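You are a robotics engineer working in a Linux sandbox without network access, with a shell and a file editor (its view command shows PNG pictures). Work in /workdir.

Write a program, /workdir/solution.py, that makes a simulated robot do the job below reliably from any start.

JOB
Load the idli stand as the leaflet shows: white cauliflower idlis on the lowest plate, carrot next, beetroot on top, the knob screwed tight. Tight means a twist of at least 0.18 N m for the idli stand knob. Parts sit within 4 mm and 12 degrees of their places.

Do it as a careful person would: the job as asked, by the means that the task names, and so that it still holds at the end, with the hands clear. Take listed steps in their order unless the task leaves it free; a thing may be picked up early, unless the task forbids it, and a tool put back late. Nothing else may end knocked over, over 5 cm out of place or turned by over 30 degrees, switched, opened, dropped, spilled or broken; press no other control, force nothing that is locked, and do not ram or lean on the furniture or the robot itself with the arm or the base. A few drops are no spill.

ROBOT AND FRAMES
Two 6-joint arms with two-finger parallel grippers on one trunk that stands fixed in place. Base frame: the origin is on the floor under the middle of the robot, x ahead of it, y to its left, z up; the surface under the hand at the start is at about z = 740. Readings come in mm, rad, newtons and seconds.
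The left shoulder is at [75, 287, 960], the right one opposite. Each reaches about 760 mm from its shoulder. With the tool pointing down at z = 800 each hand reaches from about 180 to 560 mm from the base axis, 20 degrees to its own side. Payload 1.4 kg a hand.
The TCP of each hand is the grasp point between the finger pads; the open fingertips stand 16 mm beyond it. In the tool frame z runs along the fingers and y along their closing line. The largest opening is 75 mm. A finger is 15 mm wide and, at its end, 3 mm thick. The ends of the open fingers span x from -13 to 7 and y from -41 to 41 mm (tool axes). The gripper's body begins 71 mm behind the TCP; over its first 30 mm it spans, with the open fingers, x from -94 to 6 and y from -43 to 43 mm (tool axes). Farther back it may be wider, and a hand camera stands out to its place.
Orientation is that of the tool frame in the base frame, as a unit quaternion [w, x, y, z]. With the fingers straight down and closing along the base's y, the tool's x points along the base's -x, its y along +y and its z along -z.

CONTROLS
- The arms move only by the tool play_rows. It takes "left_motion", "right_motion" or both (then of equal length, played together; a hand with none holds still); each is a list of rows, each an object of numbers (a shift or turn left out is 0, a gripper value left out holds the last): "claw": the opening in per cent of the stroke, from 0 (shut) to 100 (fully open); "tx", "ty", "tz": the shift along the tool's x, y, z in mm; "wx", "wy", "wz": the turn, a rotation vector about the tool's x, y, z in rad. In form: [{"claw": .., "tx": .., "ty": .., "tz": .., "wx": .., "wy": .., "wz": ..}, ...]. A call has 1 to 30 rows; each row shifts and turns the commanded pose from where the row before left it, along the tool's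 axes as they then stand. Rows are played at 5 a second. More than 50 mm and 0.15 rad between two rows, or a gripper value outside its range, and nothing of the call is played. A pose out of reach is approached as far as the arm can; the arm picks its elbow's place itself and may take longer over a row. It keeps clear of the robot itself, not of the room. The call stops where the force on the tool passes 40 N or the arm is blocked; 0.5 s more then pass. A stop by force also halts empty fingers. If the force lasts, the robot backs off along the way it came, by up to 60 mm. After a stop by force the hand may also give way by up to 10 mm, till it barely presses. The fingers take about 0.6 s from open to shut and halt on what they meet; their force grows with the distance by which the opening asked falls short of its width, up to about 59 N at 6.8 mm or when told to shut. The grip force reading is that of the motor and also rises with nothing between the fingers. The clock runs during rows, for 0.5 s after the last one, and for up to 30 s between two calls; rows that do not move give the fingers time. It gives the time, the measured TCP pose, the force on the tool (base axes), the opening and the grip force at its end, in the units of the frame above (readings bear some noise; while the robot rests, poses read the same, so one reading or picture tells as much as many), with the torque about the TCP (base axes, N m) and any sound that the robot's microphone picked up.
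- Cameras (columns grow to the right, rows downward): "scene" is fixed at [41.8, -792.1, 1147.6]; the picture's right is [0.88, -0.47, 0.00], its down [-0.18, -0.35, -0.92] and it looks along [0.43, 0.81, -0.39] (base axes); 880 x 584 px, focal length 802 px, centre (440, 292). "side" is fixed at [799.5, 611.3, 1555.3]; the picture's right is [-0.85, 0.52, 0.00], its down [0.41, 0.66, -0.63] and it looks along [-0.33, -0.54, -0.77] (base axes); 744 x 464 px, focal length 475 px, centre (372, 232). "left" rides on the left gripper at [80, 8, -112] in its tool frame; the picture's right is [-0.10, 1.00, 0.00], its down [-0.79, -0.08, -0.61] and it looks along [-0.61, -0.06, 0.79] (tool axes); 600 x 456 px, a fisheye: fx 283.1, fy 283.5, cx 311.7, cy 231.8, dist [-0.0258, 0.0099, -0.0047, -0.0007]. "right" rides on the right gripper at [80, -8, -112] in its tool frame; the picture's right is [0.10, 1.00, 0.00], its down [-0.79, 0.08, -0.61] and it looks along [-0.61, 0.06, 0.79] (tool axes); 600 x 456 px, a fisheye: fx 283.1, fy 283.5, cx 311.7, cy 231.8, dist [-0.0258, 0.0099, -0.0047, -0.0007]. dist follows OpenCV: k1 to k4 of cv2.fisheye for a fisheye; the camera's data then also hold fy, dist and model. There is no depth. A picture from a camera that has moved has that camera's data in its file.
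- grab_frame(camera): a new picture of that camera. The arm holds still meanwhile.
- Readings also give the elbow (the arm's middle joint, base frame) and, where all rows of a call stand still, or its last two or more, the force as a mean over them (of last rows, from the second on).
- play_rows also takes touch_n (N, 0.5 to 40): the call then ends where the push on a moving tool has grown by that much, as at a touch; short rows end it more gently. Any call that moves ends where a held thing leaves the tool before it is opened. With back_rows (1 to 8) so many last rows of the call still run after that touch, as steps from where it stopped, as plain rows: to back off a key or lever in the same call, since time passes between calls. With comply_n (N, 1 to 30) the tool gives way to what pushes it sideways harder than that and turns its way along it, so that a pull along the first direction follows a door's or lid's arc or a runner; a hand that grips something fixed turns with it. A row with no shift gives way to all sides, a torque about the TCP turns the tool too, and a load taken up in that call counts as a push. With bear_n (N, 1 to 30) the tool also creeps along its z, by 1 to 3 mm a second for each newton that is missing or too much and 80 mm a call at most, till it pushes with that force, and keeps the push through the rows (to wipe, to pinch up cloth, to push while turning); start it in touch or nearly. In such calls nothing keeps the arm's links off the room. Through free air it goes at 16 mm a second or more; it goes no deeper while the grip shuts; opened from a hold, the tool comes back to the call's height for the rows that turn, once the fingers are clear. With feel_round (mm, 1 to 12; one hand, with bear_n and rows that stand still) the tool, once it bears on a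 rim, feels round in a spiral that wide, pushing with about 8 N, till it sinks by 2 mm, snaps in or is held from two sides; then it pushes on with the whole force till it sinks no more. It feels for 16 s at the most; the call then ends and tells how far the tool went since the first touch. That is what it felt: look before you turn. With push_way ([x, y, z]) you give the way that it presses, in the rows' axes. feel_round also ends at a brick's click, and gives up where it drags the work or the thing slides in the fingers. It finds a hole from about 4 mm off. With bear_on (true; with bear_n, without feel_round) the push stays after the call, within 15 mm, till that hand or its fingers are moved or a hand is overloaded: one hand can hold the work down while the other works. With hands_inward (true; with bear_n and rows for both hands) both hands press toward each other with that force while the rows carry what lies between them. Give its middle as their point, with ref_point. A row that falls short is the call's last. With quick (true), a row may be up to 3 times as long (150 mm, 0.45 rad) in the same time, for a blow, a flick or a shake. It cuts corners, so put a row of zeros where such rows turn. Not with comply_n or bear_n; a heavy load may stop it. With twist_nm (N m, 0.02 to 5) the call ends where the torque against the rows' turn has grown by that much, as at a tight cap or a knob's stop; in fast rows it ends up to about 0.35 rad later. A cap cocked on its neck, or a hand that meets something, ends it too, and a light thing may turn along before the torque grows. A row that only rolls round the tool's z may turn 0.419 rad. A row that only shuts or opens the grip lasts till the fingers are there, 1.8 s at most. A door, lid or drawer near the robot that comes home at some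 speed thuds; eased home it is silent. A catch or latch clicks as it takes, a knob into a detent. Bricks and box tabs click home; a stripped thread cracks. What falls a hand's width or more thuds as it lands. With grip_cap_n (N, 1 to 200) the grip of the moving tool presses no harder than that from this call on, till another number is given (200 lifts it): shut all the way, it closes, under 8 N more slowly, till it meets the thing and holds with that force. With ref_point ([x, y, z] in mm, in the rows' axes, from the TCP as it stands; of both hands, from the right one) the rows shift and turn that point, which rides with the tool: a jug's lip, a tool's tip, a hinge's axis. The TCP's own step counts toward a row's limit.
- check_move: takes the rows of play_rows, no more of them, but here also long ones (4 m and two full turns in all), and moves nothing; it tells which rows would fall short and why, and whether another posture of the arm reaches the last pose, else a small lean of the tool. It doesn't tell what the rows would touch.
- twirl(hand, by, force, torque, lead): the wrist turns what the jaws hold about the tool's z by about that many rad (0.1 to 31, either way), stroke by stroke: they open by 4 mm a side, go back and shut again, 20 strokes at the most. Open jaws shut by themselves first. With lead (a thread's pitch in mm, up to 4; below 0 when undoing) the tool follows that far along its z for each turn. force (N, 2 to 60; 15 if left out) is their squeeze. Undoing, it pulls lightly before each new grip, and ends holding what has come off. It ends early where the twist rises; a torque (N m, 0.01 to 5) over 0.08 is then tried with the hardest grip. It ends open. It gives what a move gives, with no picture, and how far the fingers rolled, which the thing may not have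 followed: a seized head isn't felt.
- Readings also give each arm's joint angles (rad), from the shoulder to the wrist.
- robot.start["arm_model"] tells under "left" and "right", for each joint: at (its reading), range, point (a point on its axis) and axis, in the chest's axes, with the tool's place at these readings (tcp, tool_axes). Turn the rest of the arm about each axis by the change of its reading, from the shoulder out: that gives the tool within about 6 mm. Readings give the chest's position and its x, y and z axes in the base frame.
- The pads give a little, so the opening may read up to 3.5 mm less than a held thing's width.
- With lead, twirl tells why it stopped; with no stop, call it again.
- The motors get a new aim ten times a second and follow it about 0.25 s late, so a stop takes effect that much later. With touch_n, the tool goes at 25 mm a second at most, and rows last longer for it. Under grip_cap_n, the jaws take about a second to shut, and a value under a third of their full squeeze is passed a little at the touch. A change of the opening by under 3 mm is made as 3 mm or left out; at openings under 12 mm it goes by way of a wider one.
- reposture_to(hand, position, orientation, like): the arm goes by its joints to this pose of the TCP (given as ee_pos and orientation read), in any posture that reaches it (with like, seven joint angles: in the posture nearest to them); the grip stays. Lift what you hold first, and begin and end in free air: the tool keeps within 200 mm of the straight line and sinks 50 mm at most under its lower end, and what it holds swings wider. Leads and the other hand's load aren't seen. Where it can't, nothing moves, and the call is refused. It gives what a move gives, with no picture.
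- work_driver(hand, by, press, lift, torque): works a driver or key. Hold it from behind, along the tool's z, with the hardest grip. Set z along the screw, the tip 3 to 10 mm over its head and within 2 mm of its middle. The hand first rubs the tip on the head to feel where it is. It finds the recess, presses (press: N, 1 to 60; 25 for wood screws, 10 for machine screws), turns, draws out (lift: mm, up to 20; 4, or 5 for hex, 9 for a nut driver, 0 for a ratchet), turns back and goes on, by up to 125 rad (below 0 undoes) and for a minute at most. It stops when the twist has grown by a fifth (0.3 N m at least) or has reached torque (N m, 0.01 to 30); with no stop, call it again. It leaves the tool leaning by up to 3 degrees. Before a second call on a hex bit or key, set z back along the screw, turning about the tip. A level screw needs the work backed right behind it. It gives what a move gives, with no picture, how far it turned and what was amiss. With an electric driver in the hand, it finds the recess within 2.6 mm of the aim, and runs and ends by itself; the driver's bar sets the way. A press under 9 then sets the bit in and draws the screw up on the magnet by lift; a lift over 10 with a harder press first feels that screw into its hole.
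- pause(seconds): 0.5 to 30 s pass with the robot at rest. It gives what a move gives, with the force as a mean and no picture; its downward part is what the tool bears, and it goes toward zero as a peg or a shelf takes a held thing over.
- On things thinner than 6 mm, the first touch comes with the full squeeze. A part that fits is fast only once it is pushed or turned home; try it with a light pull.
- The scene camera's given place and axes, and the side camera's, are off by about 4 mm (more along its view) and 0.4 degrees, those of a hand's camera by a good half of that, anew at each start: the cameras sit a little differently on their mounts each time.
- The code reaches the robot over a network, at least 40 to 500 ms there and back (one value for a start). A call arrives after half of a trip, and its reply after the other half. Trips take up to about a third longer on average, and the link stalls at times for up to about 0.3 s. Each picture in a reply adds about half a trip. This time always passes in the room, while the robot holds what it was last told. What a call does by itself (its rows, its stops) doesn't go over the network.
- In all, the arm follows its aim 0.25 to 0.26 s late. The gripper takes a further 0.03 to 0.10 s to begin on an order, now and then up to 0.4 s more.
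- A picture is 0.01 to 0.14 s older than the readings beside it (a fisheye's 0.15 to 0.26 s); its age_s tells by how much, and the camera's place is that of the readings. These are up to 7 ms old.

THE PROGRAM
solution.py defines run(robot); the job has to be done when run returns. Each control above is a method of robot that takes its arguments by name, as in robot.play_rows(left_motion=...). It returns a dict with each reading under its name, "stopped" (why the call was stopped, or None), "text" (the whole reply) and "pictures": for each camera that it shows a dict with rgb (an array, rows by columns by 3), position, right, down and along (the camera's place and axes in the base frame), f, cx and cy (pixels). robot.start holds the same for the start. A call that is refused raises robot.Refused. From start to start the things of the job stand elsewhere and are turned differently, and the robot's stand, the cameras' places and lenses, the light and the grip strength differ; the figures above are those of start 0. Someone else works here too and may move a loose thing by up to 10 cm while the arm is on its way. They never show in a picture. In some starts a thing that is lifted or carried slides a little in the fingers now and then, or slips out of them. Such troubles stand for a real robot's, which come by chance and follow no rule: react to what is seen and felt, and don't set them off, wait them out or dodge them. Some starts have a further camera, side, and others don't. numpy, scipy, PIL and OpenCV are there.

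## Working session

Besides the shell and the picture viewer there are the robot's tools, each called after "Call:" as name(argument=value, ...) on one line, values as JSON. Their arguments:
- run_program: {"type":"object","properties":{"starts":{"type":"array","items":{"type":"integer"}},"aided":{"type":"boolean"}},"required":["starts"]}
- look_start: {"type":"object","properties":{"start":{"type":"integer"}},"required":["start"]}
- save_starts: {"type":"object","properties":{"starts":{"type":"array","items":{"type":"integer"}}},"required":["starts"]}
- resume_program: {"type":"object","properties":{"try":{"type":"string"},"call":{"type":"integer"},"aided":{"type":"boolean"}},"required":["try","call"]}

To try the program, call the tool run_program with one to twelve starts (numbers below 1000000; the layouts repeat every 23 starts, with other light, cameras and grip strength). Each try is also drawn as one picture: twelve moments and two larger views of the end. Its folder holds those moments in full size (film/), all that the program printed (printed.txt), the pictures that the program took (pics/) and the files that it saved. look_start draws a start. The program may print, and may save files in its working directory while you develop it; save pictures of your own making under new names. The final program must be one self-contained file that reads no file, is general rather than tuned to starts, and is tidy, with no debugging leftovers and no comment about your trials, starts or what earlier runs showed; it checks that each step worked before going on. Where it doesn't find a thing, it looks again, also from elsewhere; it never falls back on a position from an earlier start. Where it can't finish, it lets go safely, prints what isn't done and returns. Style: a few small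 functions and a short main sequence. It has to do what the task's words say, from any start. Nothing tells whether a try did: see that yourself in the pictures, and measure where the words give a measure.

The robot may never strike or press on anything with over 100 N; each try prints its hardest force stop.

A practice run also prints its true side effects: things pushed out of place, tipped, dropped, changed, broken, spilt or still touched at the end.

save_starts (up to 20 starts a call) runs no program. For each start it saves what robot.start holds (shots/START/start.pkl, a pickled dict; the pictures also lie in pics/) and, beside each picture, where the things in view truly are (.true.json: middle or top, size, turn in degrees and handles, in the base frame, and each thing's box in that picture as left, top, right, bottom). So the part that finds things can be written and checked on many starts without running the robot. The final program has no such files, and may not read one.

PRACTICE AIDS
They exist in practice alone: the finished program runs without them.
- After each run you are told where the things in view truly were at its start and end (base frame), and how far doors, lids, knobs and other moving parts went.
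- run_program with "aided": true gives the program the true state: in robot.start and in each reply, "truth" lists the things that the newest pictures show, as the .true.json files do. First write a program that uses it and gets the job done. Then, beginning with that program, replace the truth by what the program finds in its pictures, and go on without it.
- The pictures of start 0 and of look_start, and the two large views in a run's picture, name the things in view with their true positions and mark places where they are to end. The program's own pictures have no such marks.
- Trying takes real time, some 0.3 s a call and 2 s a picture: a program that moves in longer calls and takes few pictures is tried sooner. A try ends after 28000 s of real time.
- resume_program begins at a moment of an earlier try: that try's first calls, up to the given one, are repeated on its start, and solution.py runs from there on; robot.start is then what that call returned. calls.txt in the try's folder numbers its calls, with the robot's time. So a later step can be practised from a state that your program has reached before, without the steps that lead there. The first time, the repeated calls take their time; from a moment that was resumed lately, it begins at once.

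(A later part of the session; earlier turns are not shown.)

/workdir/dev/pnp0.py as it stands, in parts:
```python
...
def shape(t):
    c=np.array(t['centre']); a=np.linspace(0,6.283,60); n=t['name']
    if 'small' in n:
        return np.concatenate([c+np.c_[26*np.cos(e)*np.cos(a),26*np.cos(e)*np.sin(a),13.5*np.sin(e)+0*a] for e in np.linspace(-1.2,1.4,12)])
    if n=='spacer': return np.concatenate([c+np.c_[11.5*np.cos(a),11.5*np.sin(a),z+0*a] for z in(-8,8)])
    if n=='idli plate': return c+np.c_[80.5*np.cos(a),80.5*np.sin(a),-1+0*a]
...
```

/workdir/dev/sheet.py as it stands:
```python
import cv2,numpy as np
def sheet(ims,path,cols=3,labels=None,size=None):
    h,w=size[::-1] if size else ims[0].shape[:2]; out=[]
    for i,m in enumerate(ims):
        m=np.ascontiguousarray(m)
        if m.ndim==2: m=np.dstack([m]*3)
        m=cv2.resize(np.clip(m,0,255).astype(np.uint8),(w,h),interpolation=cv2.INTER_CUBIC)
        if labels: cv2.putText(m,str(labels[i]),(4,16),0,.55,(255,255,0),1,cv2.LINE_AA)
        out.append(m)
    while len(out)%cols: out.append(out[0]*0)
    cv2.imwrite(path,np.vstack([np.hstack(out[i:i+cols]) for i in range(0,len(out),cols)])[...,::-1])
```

View /workdir/tmp/a.png

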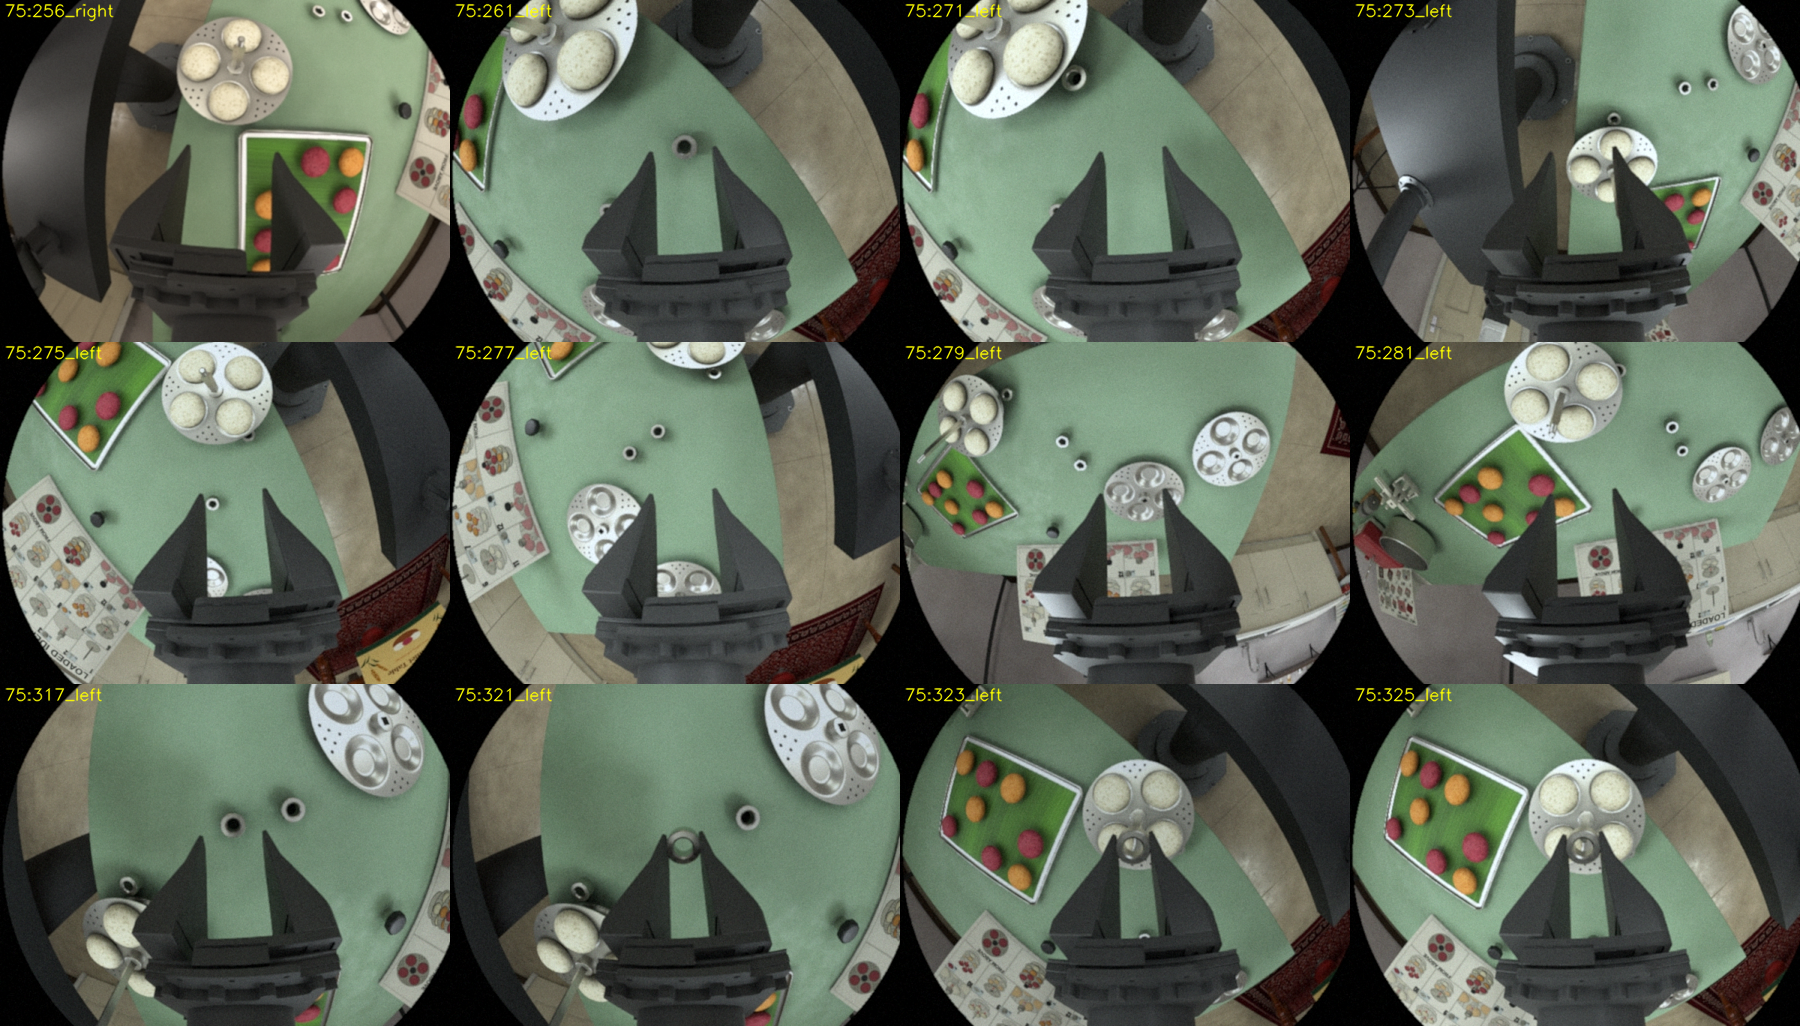

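```bash
cd /workdir && cat > dev/ends.py <<'E'
"""ends.py BATCH: the last hand picture at the knob and the end view of each try."""
import sys,glob,cv2,numpy as np; sys.path.insert(0,'/workdir/dev')
from sheet import sheet
ims=[];lab=[]
for run in sorted(glob.glob(f'/workdir/runs/{sys.argv[1]}_*'),key=lambda r:int(r.split('start')[1])):
    m=cv2.imread(sorted(glob.glob(run+'/film/*.png'))[-1])[...,::-1]; h,w=m.shape[:2]
    hsv=m.astype(int); mask=((hsv[...,0]>1.6*hsv[...,1])&(hsv[...,2]>1.05*hsv[...,1])&(hsv[...,0]>90)).astype(np.uint8)
    ora=((hsv[...,0]>1.3*hsv[...,1])&(hsv[...,1]>1.6*hsv[...,2])&(hsv[...,0]>80)).astype(np.float32)
    k=int(h*.09); s=np.minimum(cv2.blur(mask.astype(np.float32),(2*k,2*k)),cv2.blur(ora,(2*k,2*k))); y,x=np.unravel_index(s.argmax(),s.shape)
    r=int(h*.19); M=np.float32([[225/r,0,225-x*225/r],[0,225/r,225-y*225/r]])
    ims.append(cv2.warpAffine(m,M,(450,450),flags=cv2.INTER_CUBIC)); lab.append(run.split('start')[1])
sheet(ims,'/workdir/tmp/a.png',4,lab,(420,420))
E
python3 dev/ends.py 019; grep -n "" runs/019_start73/printed.txt; ls runs/019_start73/pics | grep png | tail -75 | tr '\n' ' '
```

```text
1:foot: the fingers did not close squarely on the foot
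2:white: the idli slipped out of the fingers
3:knob: the knob does not show where it was
4:knob: the knob does not show where it was
497_right.png 506_left.png 509_left.png 513_left.png 515_left.png 522_left.png 525_left.png 530_left.png 532_left.png 534_left.png 542_left.png 548_right.png 552_right.png 554_right.png 557_right.png 561_right.png 563_right.png 566_right.png 572_right.png 574_right.png 581_right.png 583_right.png 588_left.png 592_left.png 595_left.png 597_left.png 607_left.png 615_left.png 617_left.png 619_left.png 621_left.png 628_left.png 630_left.png 632_left.png 634_left.png 643_left.png 645_left.png 647_left.png 649_left.png 657_left.png 659_left.png 661_left.png 663_left.png 672_left.png 674_left.png 676_left.png 678_left.png 688_left.png 690_left.png 692_left.png 694_left.png 701_left.png 704_left.png 706_left.png 708_left.png 721_left.png 723_left.png 725_left.png 727_left.png 740_left.png 742_left.png 745_left.png 747_left.png 760_left.png 762_left.png 764_left.png 766_left.png 779_left.png 781_left.png 783_left.png 785_left.png 800_left.png 802_left.png 804_left.png 806_left.png 
```

View /workdir/tmp/a.png

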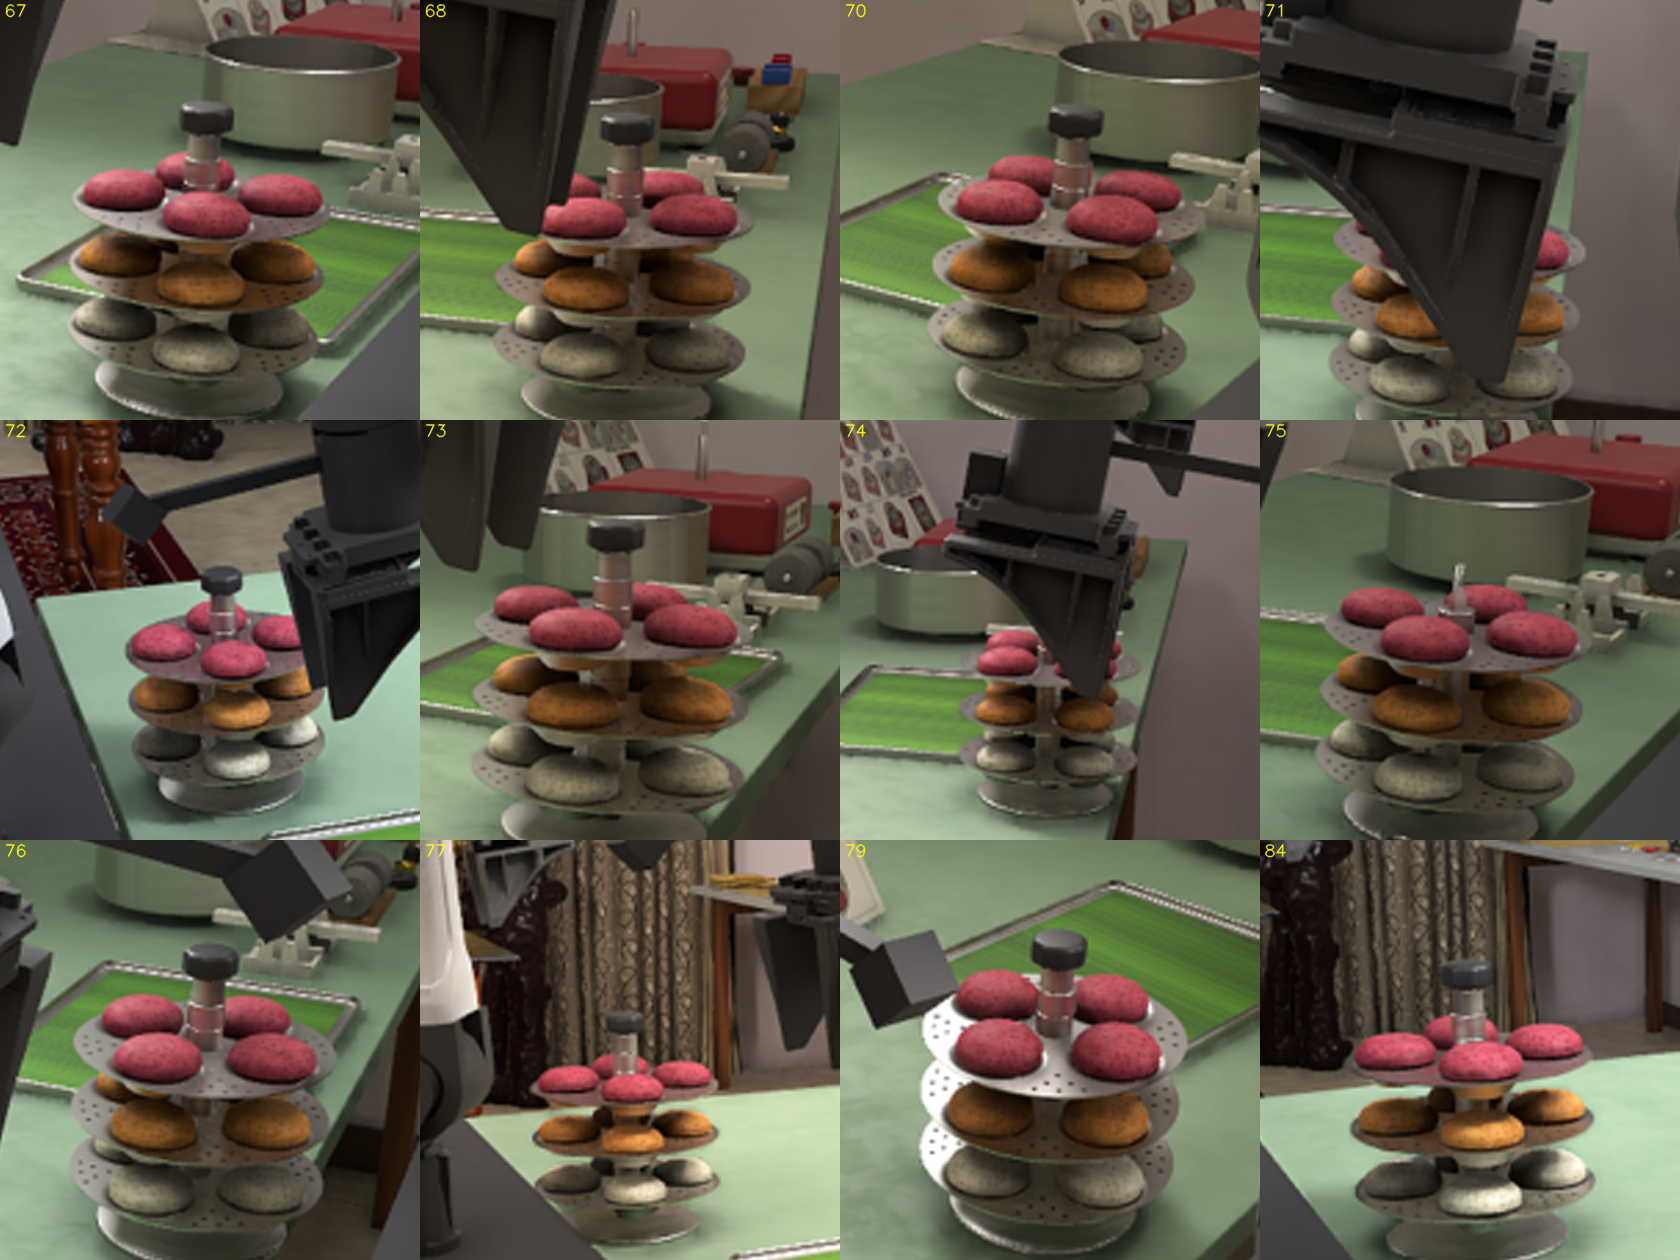

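```bash
cd /workdir && ls && cmp solution.py tmp/final_v7.py && ls runs | tail -20 && cat dev/pics.py && cat dev/ends.py
```

```text
dev
pics
runs
shots
solution.py
src
start0
tmp
017_start58
017_start59
018_start60
018_start65
018_start950
018_start955
018_start961
018_start968
019_start67
019_start68
019_start70
019_start71
019_start72
019_start73
019_start74
019_start75
019_start76
019_start77
019_start79
019_start84
"""pics.py RUN n1 n2 a-b: a sheet of the pictures that a try took."""
import sys,glob,cv2; sys.path.insert(0,'/workdir/dev')
from sheet import sheet
ims=[];lab=[];args=sys.argv[1:]
while args:
    run=args.pop(0); ns=[]
    while args and '_' not in args[0]: ns.append(args.pop(0))
    F=sorted(glob.glob(f'/workdir/runs/{run}/pics/*.png'),key=lambda f:int(f.split('/')[-1].split('_')[0]))
    for a in ns:
        a,b=map(int,(a.split('-')*2)[:2])
        for f in F:
            if a<=int(f.split('/')[-1].split('_')[0])<=b: ims.append(cv2.imread(f)[...,::-1]); lab.append(run.split('start')[1]+':'+f.split('/')[-1][:-4])
cols=1 if len(ims)==1 else 2 if len(ims)<=4 else 3 if len(ims)<=9 else 4
sheet(ims,'/workdir/tmp/a.png',cols,lab,(600,456) if cols<4 else (450,342))
"""ends.py BATCH: the last hand picture at the knob and the end view of each try."""
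import sys,glob,cv2,numpy as np; sys.path.insert(0,'/workdir/dev')
from sheet import sheet
ims=[];lab=[]
for run in sorted(glob.glob(f'/workdir/runs/{sys.argv[1]}_*'),key=lambda r:int(r.split('start')[1])):
    m=cv2.imread(sorted(glob.glob(run+'/film/*.png'))[-1])[...,::-1]; h,w=m.shape[:2]
    hsv=m.astype(int); mask=((hsv[...,0]>1.6*hsv[...,1])&(hsv[...,2]>1.05*hsv[...,1])&(hsv[...,0]>90)).astype(np.uint8)
    ora=((hsv[...,0]>1.3*hsv[...,1])&(hsv[...,1]>1.6*hsv[...,2])&(hsv[...,0]>80)).astype(np.float32)
    k=int(h*.09); s=np.minimum(cv2.blur(mask.astype(np.float32),(2*k,2*k)),cv2.blur(ora,(2*k,2*k))); y,x=np.unravel_index(s.argmax(),s.shape)
    r=int(h*.19); M=np.float32([[225/r,0,225-x*225/r],[0,225/r,225-y*225/r]])
    ims.append(cv2.warpAffine(m,M,(450,450),flags=cv2.INTER_CUBIC)); lab.append(run.split('start')[1])
sheet(ims,'/workdir/tmp/a.png',4,lab,(420,420))
```

```bash
cd /workdir && for r in 019_start71 019_start74 019_start73; do ls runs/$r/pics/*.png | sed 's/.*\///' | sort -n | tail -6 | tr '\n' ' '; echo; cat runs/$r/printed.txt; done; wc -l src/*
```

```text
703_right.png 705_right.png 716_right.png 718_right.png 720_right.png 722_right.png 
foot: the fingers did not close squarely on the foot
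carrot: the idli does not show where it was
706_right.png 708_right.png 710_right.png 719_right.png 722_right.png 724_right.png 
783_left.png 785_left.png 800_left.png 802_left.png 804_left.png 806_left.png 
foot: the fingers did not close squarely on the foot
white: the idli slipped out of the fingers
knob: the knob does not show where it was
knob: the knob does not show where it was
   46 src/a_head.py
  104 src/b_kin.py
  326 src/c_view.py
  244 src/d_map.py
  185 src/e_arm.py
  105 src/f_plan.py
   56 src/f_seek.py
  302 src/g_hold.py
  358 src/h_job.py
 1726 total
```

```bash
cd /workdir && cat src/a_head.py src/d_map.py
```

```text
"""Load the idli stand: spacers, plates and idlis in the leaflet's order, then the knob.

Lengths are in mm and angles in rad. The motors' readings are several degrees off, so all planning
is done in a map that the hand cameras build together with an estimate of each arm's errors.
"""
from collections import Counter, namedtuple
from contextlib import suppress
from functools import partial
from itertools import product

import cv2
import numpy as np
from scipy import ndimage
from scipy.linalg import block_diag
from scipy.spatial import cKDTree
from scipy.spatial.transform import Rotation

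TABLE = 740.0
AHEAD, UP = np.eye(3)[[0, 2]]
DEG = np.pi / 180
QUARTER = np.pi / 2

# The parts in the leaflet's order. The idlis, four to a plate, go by their colour.
COLOURS = ('white', 'carrot', 'beetroot')
PARTS = ['foot', *(name for colour in COLOURS for name in ('spacer', 'plate', colour)), 'spacer', 'knob']

# Outline of each kind of thing on the table: radius, height, half thickness (0 for a flat ring).
SHAPES = {'plate': (81.2, 754.0, 0), 'foot': (61.2, 742.5, 0), 'idli': (26.4, 757.4, 13.6),
          'knob': (16.2, 765.0, 6.0), 'spacer': (11.3, 755.0, 0),
          'fallen knob': (25.0, 758.5, 0), 'fallen spacer': (13.5, 755.0, 0), 'upturned knob': (16.2, 762.0, 0)}
TOPS = {'plate': 768.0, 'foot': 752.0, 'idli': 771.0, 'knob': 772.0, 'spacer': 756.0,
        'fallen knob': 775.0, 'fallen spacer': 762.0, 'upturned knob': 774.0}
# Parts that have been dropped and do not stand upright, and what a swing of the hand makes of them.
FALLEN = {'fallen knob': 'knob', 'fallen spacer': 'spacer', 'upturned knob': 'fallen knob'}
ROD_TOP, FIRST_SEAT, KNOB_HEIGHT = 911.0, 750.0, 924.0
STACKED = {'spacer': 16.0, 'plate': 28.0, 'knob': 38.0}  # how much higher a part makes the stack


class Trouble(Exception):
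    """A step did not work, but may be tried again."""


class Stuck(Exception):
    """The job cannot be finished."""


# ---------------------------------------------------------------- the map and the arms' errors

# An arm's errors: joint offsets, what is left of them near the present posture, bending under weight,
# shift and tilt of its mount, shift and turn of its camera, and the way in which it strays when stretched.
OFFSET, LOCAL, BENDING, SHIFT, TILT, CAMERA_SHIFT, CAMERA_TURN, STRAY = map(
    slice, (0, 6, 12, 16, 19, 21, 24, 27), (6, 12, 16, 19, 21, 24, 27, 30))
PASSING = np.r_[LOCAL, STRAY]  # these hold only near the posture in which they were measured
USUAL_ERRORS = np.r_[0, 0.008, 0, 0, 0, 0,
                     0, 0, 0, 0, 0, 0,
                     0.0008, 0.0005, 0.008, 0.012,
                     0, 0, -3, 0, -0.018,
                     0, 0, -2, 0, 0, 0,
                     0, 0, 0]
ERROR_SPREAD = np.r_[0.008, 0.01, 0.01, 0.055, 0.04, 0.055,
                     0.002, 0.0015, 0.0015, 0.004, 0.004, 0.005,
                     0.0006, 0.0012, 0.004, 0.01,
                     14, 7, 5, 0.005, 0.008,
                     2.5, 2.5, 3, 0.004, 0.004, 0.002,
                     0.6, 0.6, 0.15]
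ERRORS = len(USUAL_ERRORS)
CELL = 4.0  # the table as a grid
CELLS = np.array([[(x, y, TABLE) for y in np.arange(-640, 640, CELL)] for x in np.arange(140, 760, CELL)])
OUTWARD = np.array([[1, 0, 0], [0, 1, 0], [0, -1, 0]])  # ahead, left and right


class Thing:
    """A thing in the map."""

    def __init__(self, world, name):
        self.world, self.name, self.kind = world, name, 'idli' if name in COLOURS else name
        self.part = name.split()[-1]
        self.slot = np.arange(len(world.x), len(world.x) + 3)
        self.sightings, self.last_seen, self.yaw, self.failed_headings = 0, -1, None, []

    @property
    def c(self):
        return self.world.x[self.slot]

    @property
    def in_view(self):
        """Whether the newest picture shows it."""
        return self.last_seen == self.world.looks

    def yaw_after(self, start, end):
        """Its yaw once a hand that took it at one heading has turned to another."""
        return end if self.yaw is None else self.yaw + end - start

    def doubt(self, heading):
        """Note that it could not be taken at this heading, so that it is looked at again."""
        self.sightings = min(self.sightings - 1, 2)
        self.failed_headings.append(heading)

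    def note(self, sighting, counts):
        self.sightings, self.last_seen = self.sightings + counts, self.world.looks
        if sighting.axes is not None:
            yaw = np.arctan2(sighting.axes[1, 0], sighting.axes[0, 0])
            self.yaw = yaw if self.yaw is None or self.kind in FALLEN else self.yaw + wrap(yaw - self.yaw, QUARTER)


class World:
    """A Kalman filter over both arms' errors and the places of the things."""

    def __init__(self):
        self.x, self.P = np.tile(USUAL_ERRORS, 2), np.diag(np.tile(ERROR_SPREAD, 2) ** 2)
        self.things, self.looks, self.todo = [], 0, [*PARTS, 'tightening']
        self.bare = np.zeros(CELLS.shape[:2])  # above zero where the table shows
        self.extent = np.array([620.0, 400, 400])  # how far outward nothing stands but the job's things
        self.site = self.stand = None  # the stand's place of work; once it is there, its foot or top plate
        self.seat, self.filled = FIRST_SEAT, []  # the top of the stack on the rod; the top plate's cups in use

    def loose(self, *parts):
        """The well-seen parts of these sorts that lie on the table, the nearest to the site first."""
        things = [t for t in self.things if t.part in parts and t.sightings > 1 and t is not self.stand]
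        return things if self.site is None else sorted(things, key=lambda t: apart(t.c, self.site))

    @property
    def stand_lost(self):
        """Whether the stand is gone from its place, or has yet to be seen there again."""
        return self.stand and not (self.stand in self.things and self.stand.sightings)

    def missing(self):
        """The names of the parts that are still needed and not in the map."""
        needed = [name for name in self.todo if name in PARTS for _ in range(4 if name in COLOURS else 1)]
        served = [name for name in self.todo[:1] if name in COLOURS] * len(self.filled)
        lost = [self.stand.name] if self.stand_lost else []
        return Counter(needed) - Counter(served + [t.part for t in self.loose(*PARTS)]) + Counter(lost)

    def cup(self, index):
        """The middle of an idli that sits in this cup of the top plate."""
        return self.stand.c + rot(2, self.stand.yaw) @ CUPS[index]

    def add(self, name, c, spread=(60, 60, 0.5)):
        thing = Thing(self, name)
        self.x, self.P = np.r_[self.x, c], np.pad(self.P, (0, 3))
        self.P[thing.slot, thing.slot] = np.square(spread)
        self.things.append(thing)
        return thing

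    def forget(self, thing):
        self.things = [t for t in self.things if t is not thing]

    def loosen(self, thing, spread):
        """Allow for the thing having been nudged."""
        self.P[thing.slot[:2], thing.slot[:2]] += spread ** 2

    def fade(self, slot, keep, spread):
        """Forget part of what is known about these states."""
        self.x[slot] *= keep
        self.P[slot] *= keep
        self.P[:, slot] *= keep
        self.P[slot, slot] += (1 - keep ** 2) * spread ** 2

    def compare(self, pairs, arm, view, sway, blur):
        """For (thing, sighting) pairs: how they differ, how that depends on the state, and its noise."""
        H, noise = np.zeros((3 * len(pairs), len(self.x))), np.zeros((3 * len(pairs),) * 2)
        for i, (thing, s) in enumerate(pairs):
            rows = slice(3 * i, 3 * i + 3)
            H[rows, arm.slot] = -sway[:3] - np.cross(sway[3:].T, s.c - view.t).T
            H[rows, thing.slot] = np.eye(3)
            noise[rows, rows] = s.cov * blur ** 2
        return np.ravel([s.c - thing.c for thing, s in pairs]), H, noise

    def correct(self, difference, H, noise):
        """The Kalman filter's update."""
        gain = np.linalg.solve(H @ self.P @ H.T + noise, H @ self.P).T
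        self.x = self.x + gain @ difference
        self.P = self.P - gain @ H @ self.P
        self.P = (self.P + self.P.T) / 2

    def pair_up(self, sightings, reach):
        """Pair sightings with known things within reach, by the shift on which most of them agree."""
        near = [(t, s) for s, t in product(sightings, self.things)
                if t.name == s.name and np.linalg.norm(t.c - s.c) < reach]
        offsets = np.reshape([(s.c - t.c)[:2] for t, s in near], (-1, 2))
        gaps = np.linalg.norm(offsets - np.r_[[[0, 0]], offsets][:, None], axis=2)
        gaps = gaps[np.argmax((gaps < 18).sum(1) + 2 * (np.arange(len(gaps)) == 0))]
        pairs = {}
        for i in gaps.argsort():
            thing, s = near[i]
            if gaps[i] < 40 and thing not in pairs and s not in pairs.values():
                pairs[thing] = s
        return list(pairs.items())

    def agreeing(self, pairs, compare):
        """The pairs without those that disagree with the others or with what is known."""
        pairs = list(pairs)
        while pairs:
            difference, H, noise = compare(pairs)
            W = np.linalg.inv(H @ self.P @ H.T + noise)
            pulls = (W @ difference).reshape(-1, 3)
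            misfits = [p @ np.linalg.solve(W[3 * i:3 * i + 3, 3 * i:3 * i + 3], p) for i, p in enumerate(pulls)]
            if max(misfits) < 25:
                break
            pairs.pop(np.argmax(misfits))
        return pairs

    def find(self, arm, view, sway):
        """The sightings in a picture, and the (kind, height) that it was searched for."""
        lift = sway[2] + np.cross(sway[3:].T, 150 * view.R[:, 2])[:, 2]
        slack = 4 + 2 * np.sqrt(lift @ self.P[np.ix_(arm.slot, arm.slot)] @ lift)
        kinds = [kind for kind in BANDS if kind not in FALLEN or FALLEN[kind] in self.missing()]
        searched = [(kind, SHAPES[kind][1]) for kind in kinds]
        if self.stand and self.stand.kind == 'plate':
            searched.insert(0, ('plate', self.stand.c[2]))
        expected = sorted(((t.kind, t.c) for t in self.things), key=lambda e: (-SHAPES[e[0]][0], -e[1][2]))
        return [s for s in view.sightings(expected, searched, slack) if distances(s.c).min() < CELL], searched

    def admit(self, sighting, owner, searched):
        """For a clear sighting that the map does not explain: its owner was nudged, or else it is a new thing."""
        if owner:
            self.loosen(owner, 30)
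            dev.log('   nudged', sighting.name, sighting.c - owner.c)  #dev
            return owner
        heights = [SHAPES[sighting.kind][1], *(z for kind, z in searched if kind == sighting.kind)]
        return self.add(sighting.name, [*sighting.c[:2], min(heights, key=lambda z: abs(z - sighting.c[2]))])

    def take_in(self, arm, view, blur):
        """Correct the map by a picture; with a blur above 1 only roughly."""
        view.t, view.R, sway = arm.camera()
        sightings, searched = self.find(arm, view, sway)
        compare = partial(self.compare, arm=arm, view=view, sway=sway, blur=blur)
        pairs = self.pair_up(sightings, 35 if blur == 1 else 110)
        if 2 * len(self.agreeing(pairs, compare)) < sum(apart(t.c, s.c) < 15 for t, s in pairs):
            self.P[arm.slot, arm.slot] += (0.2 * ERROR_SPREAD) ** 2  # it is the arm that is off, not the things
            dev.log('   doubt arm', [s.c - t.c for t, s in pairs])  #dev
        unmoved, owners = dict(self.agreeing(pairs, compare)), {s: t for t, s in pairs}
        for s in sightings:
            if s.quality > 0.8 and s.seen > 0.6 and owners.get(s) not in unmoved:
                owners[s] = self.admit(s, owners.get(s), searched)
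        if pairs := self.agreeing([(t, s) for s, t in owners.items()], compare):
            self.correct(*compare(pairs))
        for thing, s in pairs:
            thing.note(s, blur == 1)
            if thing.sightings > 2:
                self.extent = np.maximum(self.extent, OUTWARD @ thing.c + SHAPES[thing.kind][0] + [25, 90, 90])
        view.t, view.R, _ = arm.camera()
        self.prune(view)
        view.pairs = pairs  #dev

    def prune(self, view):
        """Forget things where the picture shows bare green or another thing."""
        shown = [t for t in self.things if t.in_view]
        for thing in self.things:
            radius = SHAPES[thing.kind][0]
            if thing not in shown:
                replaced = any(apart(t.c, thing.c) < 0.7 * (radius + SHAPES[t.kind][0]) for t in shown)
                cover = view.inside(view.solid, thing.c, 0.8 * radius)
                gone = cover is not None and cover < 0.1 and view.slant(thing.c) < 1.1
                if replaced or gone:
                    self.forget(thing)
                    dev.log('   pruned', thing.name, thing.c, thing.sightings, replaced)  #dev
        if self.stand and self.stand not in self.things:
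            self.follow_stand()

    def follow_stand(self):
        """If the stand shows elsewhere, take that for its place."""
        for thing in self.things:
            if thing.name == self.stand.name and abs(thing.c[2] - self.stand.c[2]) < 12:
                thing.yaw = self.stand.yaw if thing.yaw is None else thing.yaw
                self.stand = thing

    def note_table(self, view):
        """Vote on which cells of the table are bare but for the steel parts; newer pictures count for more."""
        pixels = view.project(CELLS)
        near = np.linalg.norm(CELLS - view.t, axis=-1) < 2.2 * (view.t[2] - TABLE)
        shown = near & (view.at(view.free, pixels) > 0.5)
        green = (abs(view.at(view.hue, pixels) + 0.02) < 0.08) & (view.at(view.grey, pixels) > 0.45)
        self.bare = np.where(shown, 0.75 * self.bare + green - 0.5, self.bare)
        for thing in self.things:
            if thing.kind != 'idli' and thing.sightings > 1:
                self.bare[distances(thing.c) < SHAPES[thing.kind][0] + 8] = 2

    def room(self):
        """For each cell, how far the bare table reaches around it."""
        patches = ndimage.label(self.bare <= 0)[0]
        taken = (patches > 0) & (np.bincount(patches.ravel())[patches] > 150)  # smaller ones are what the parts hid
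        return CELL * ndimage.distance_transform_edt(np.pad(~taken, 1))[1:-1, 1:-1]


def distances(c):
    """From each cell of the table to c."""
    return np.hypot(CELLS[..., 0] - c[0], CELLS[..., 1] - c[1])
```

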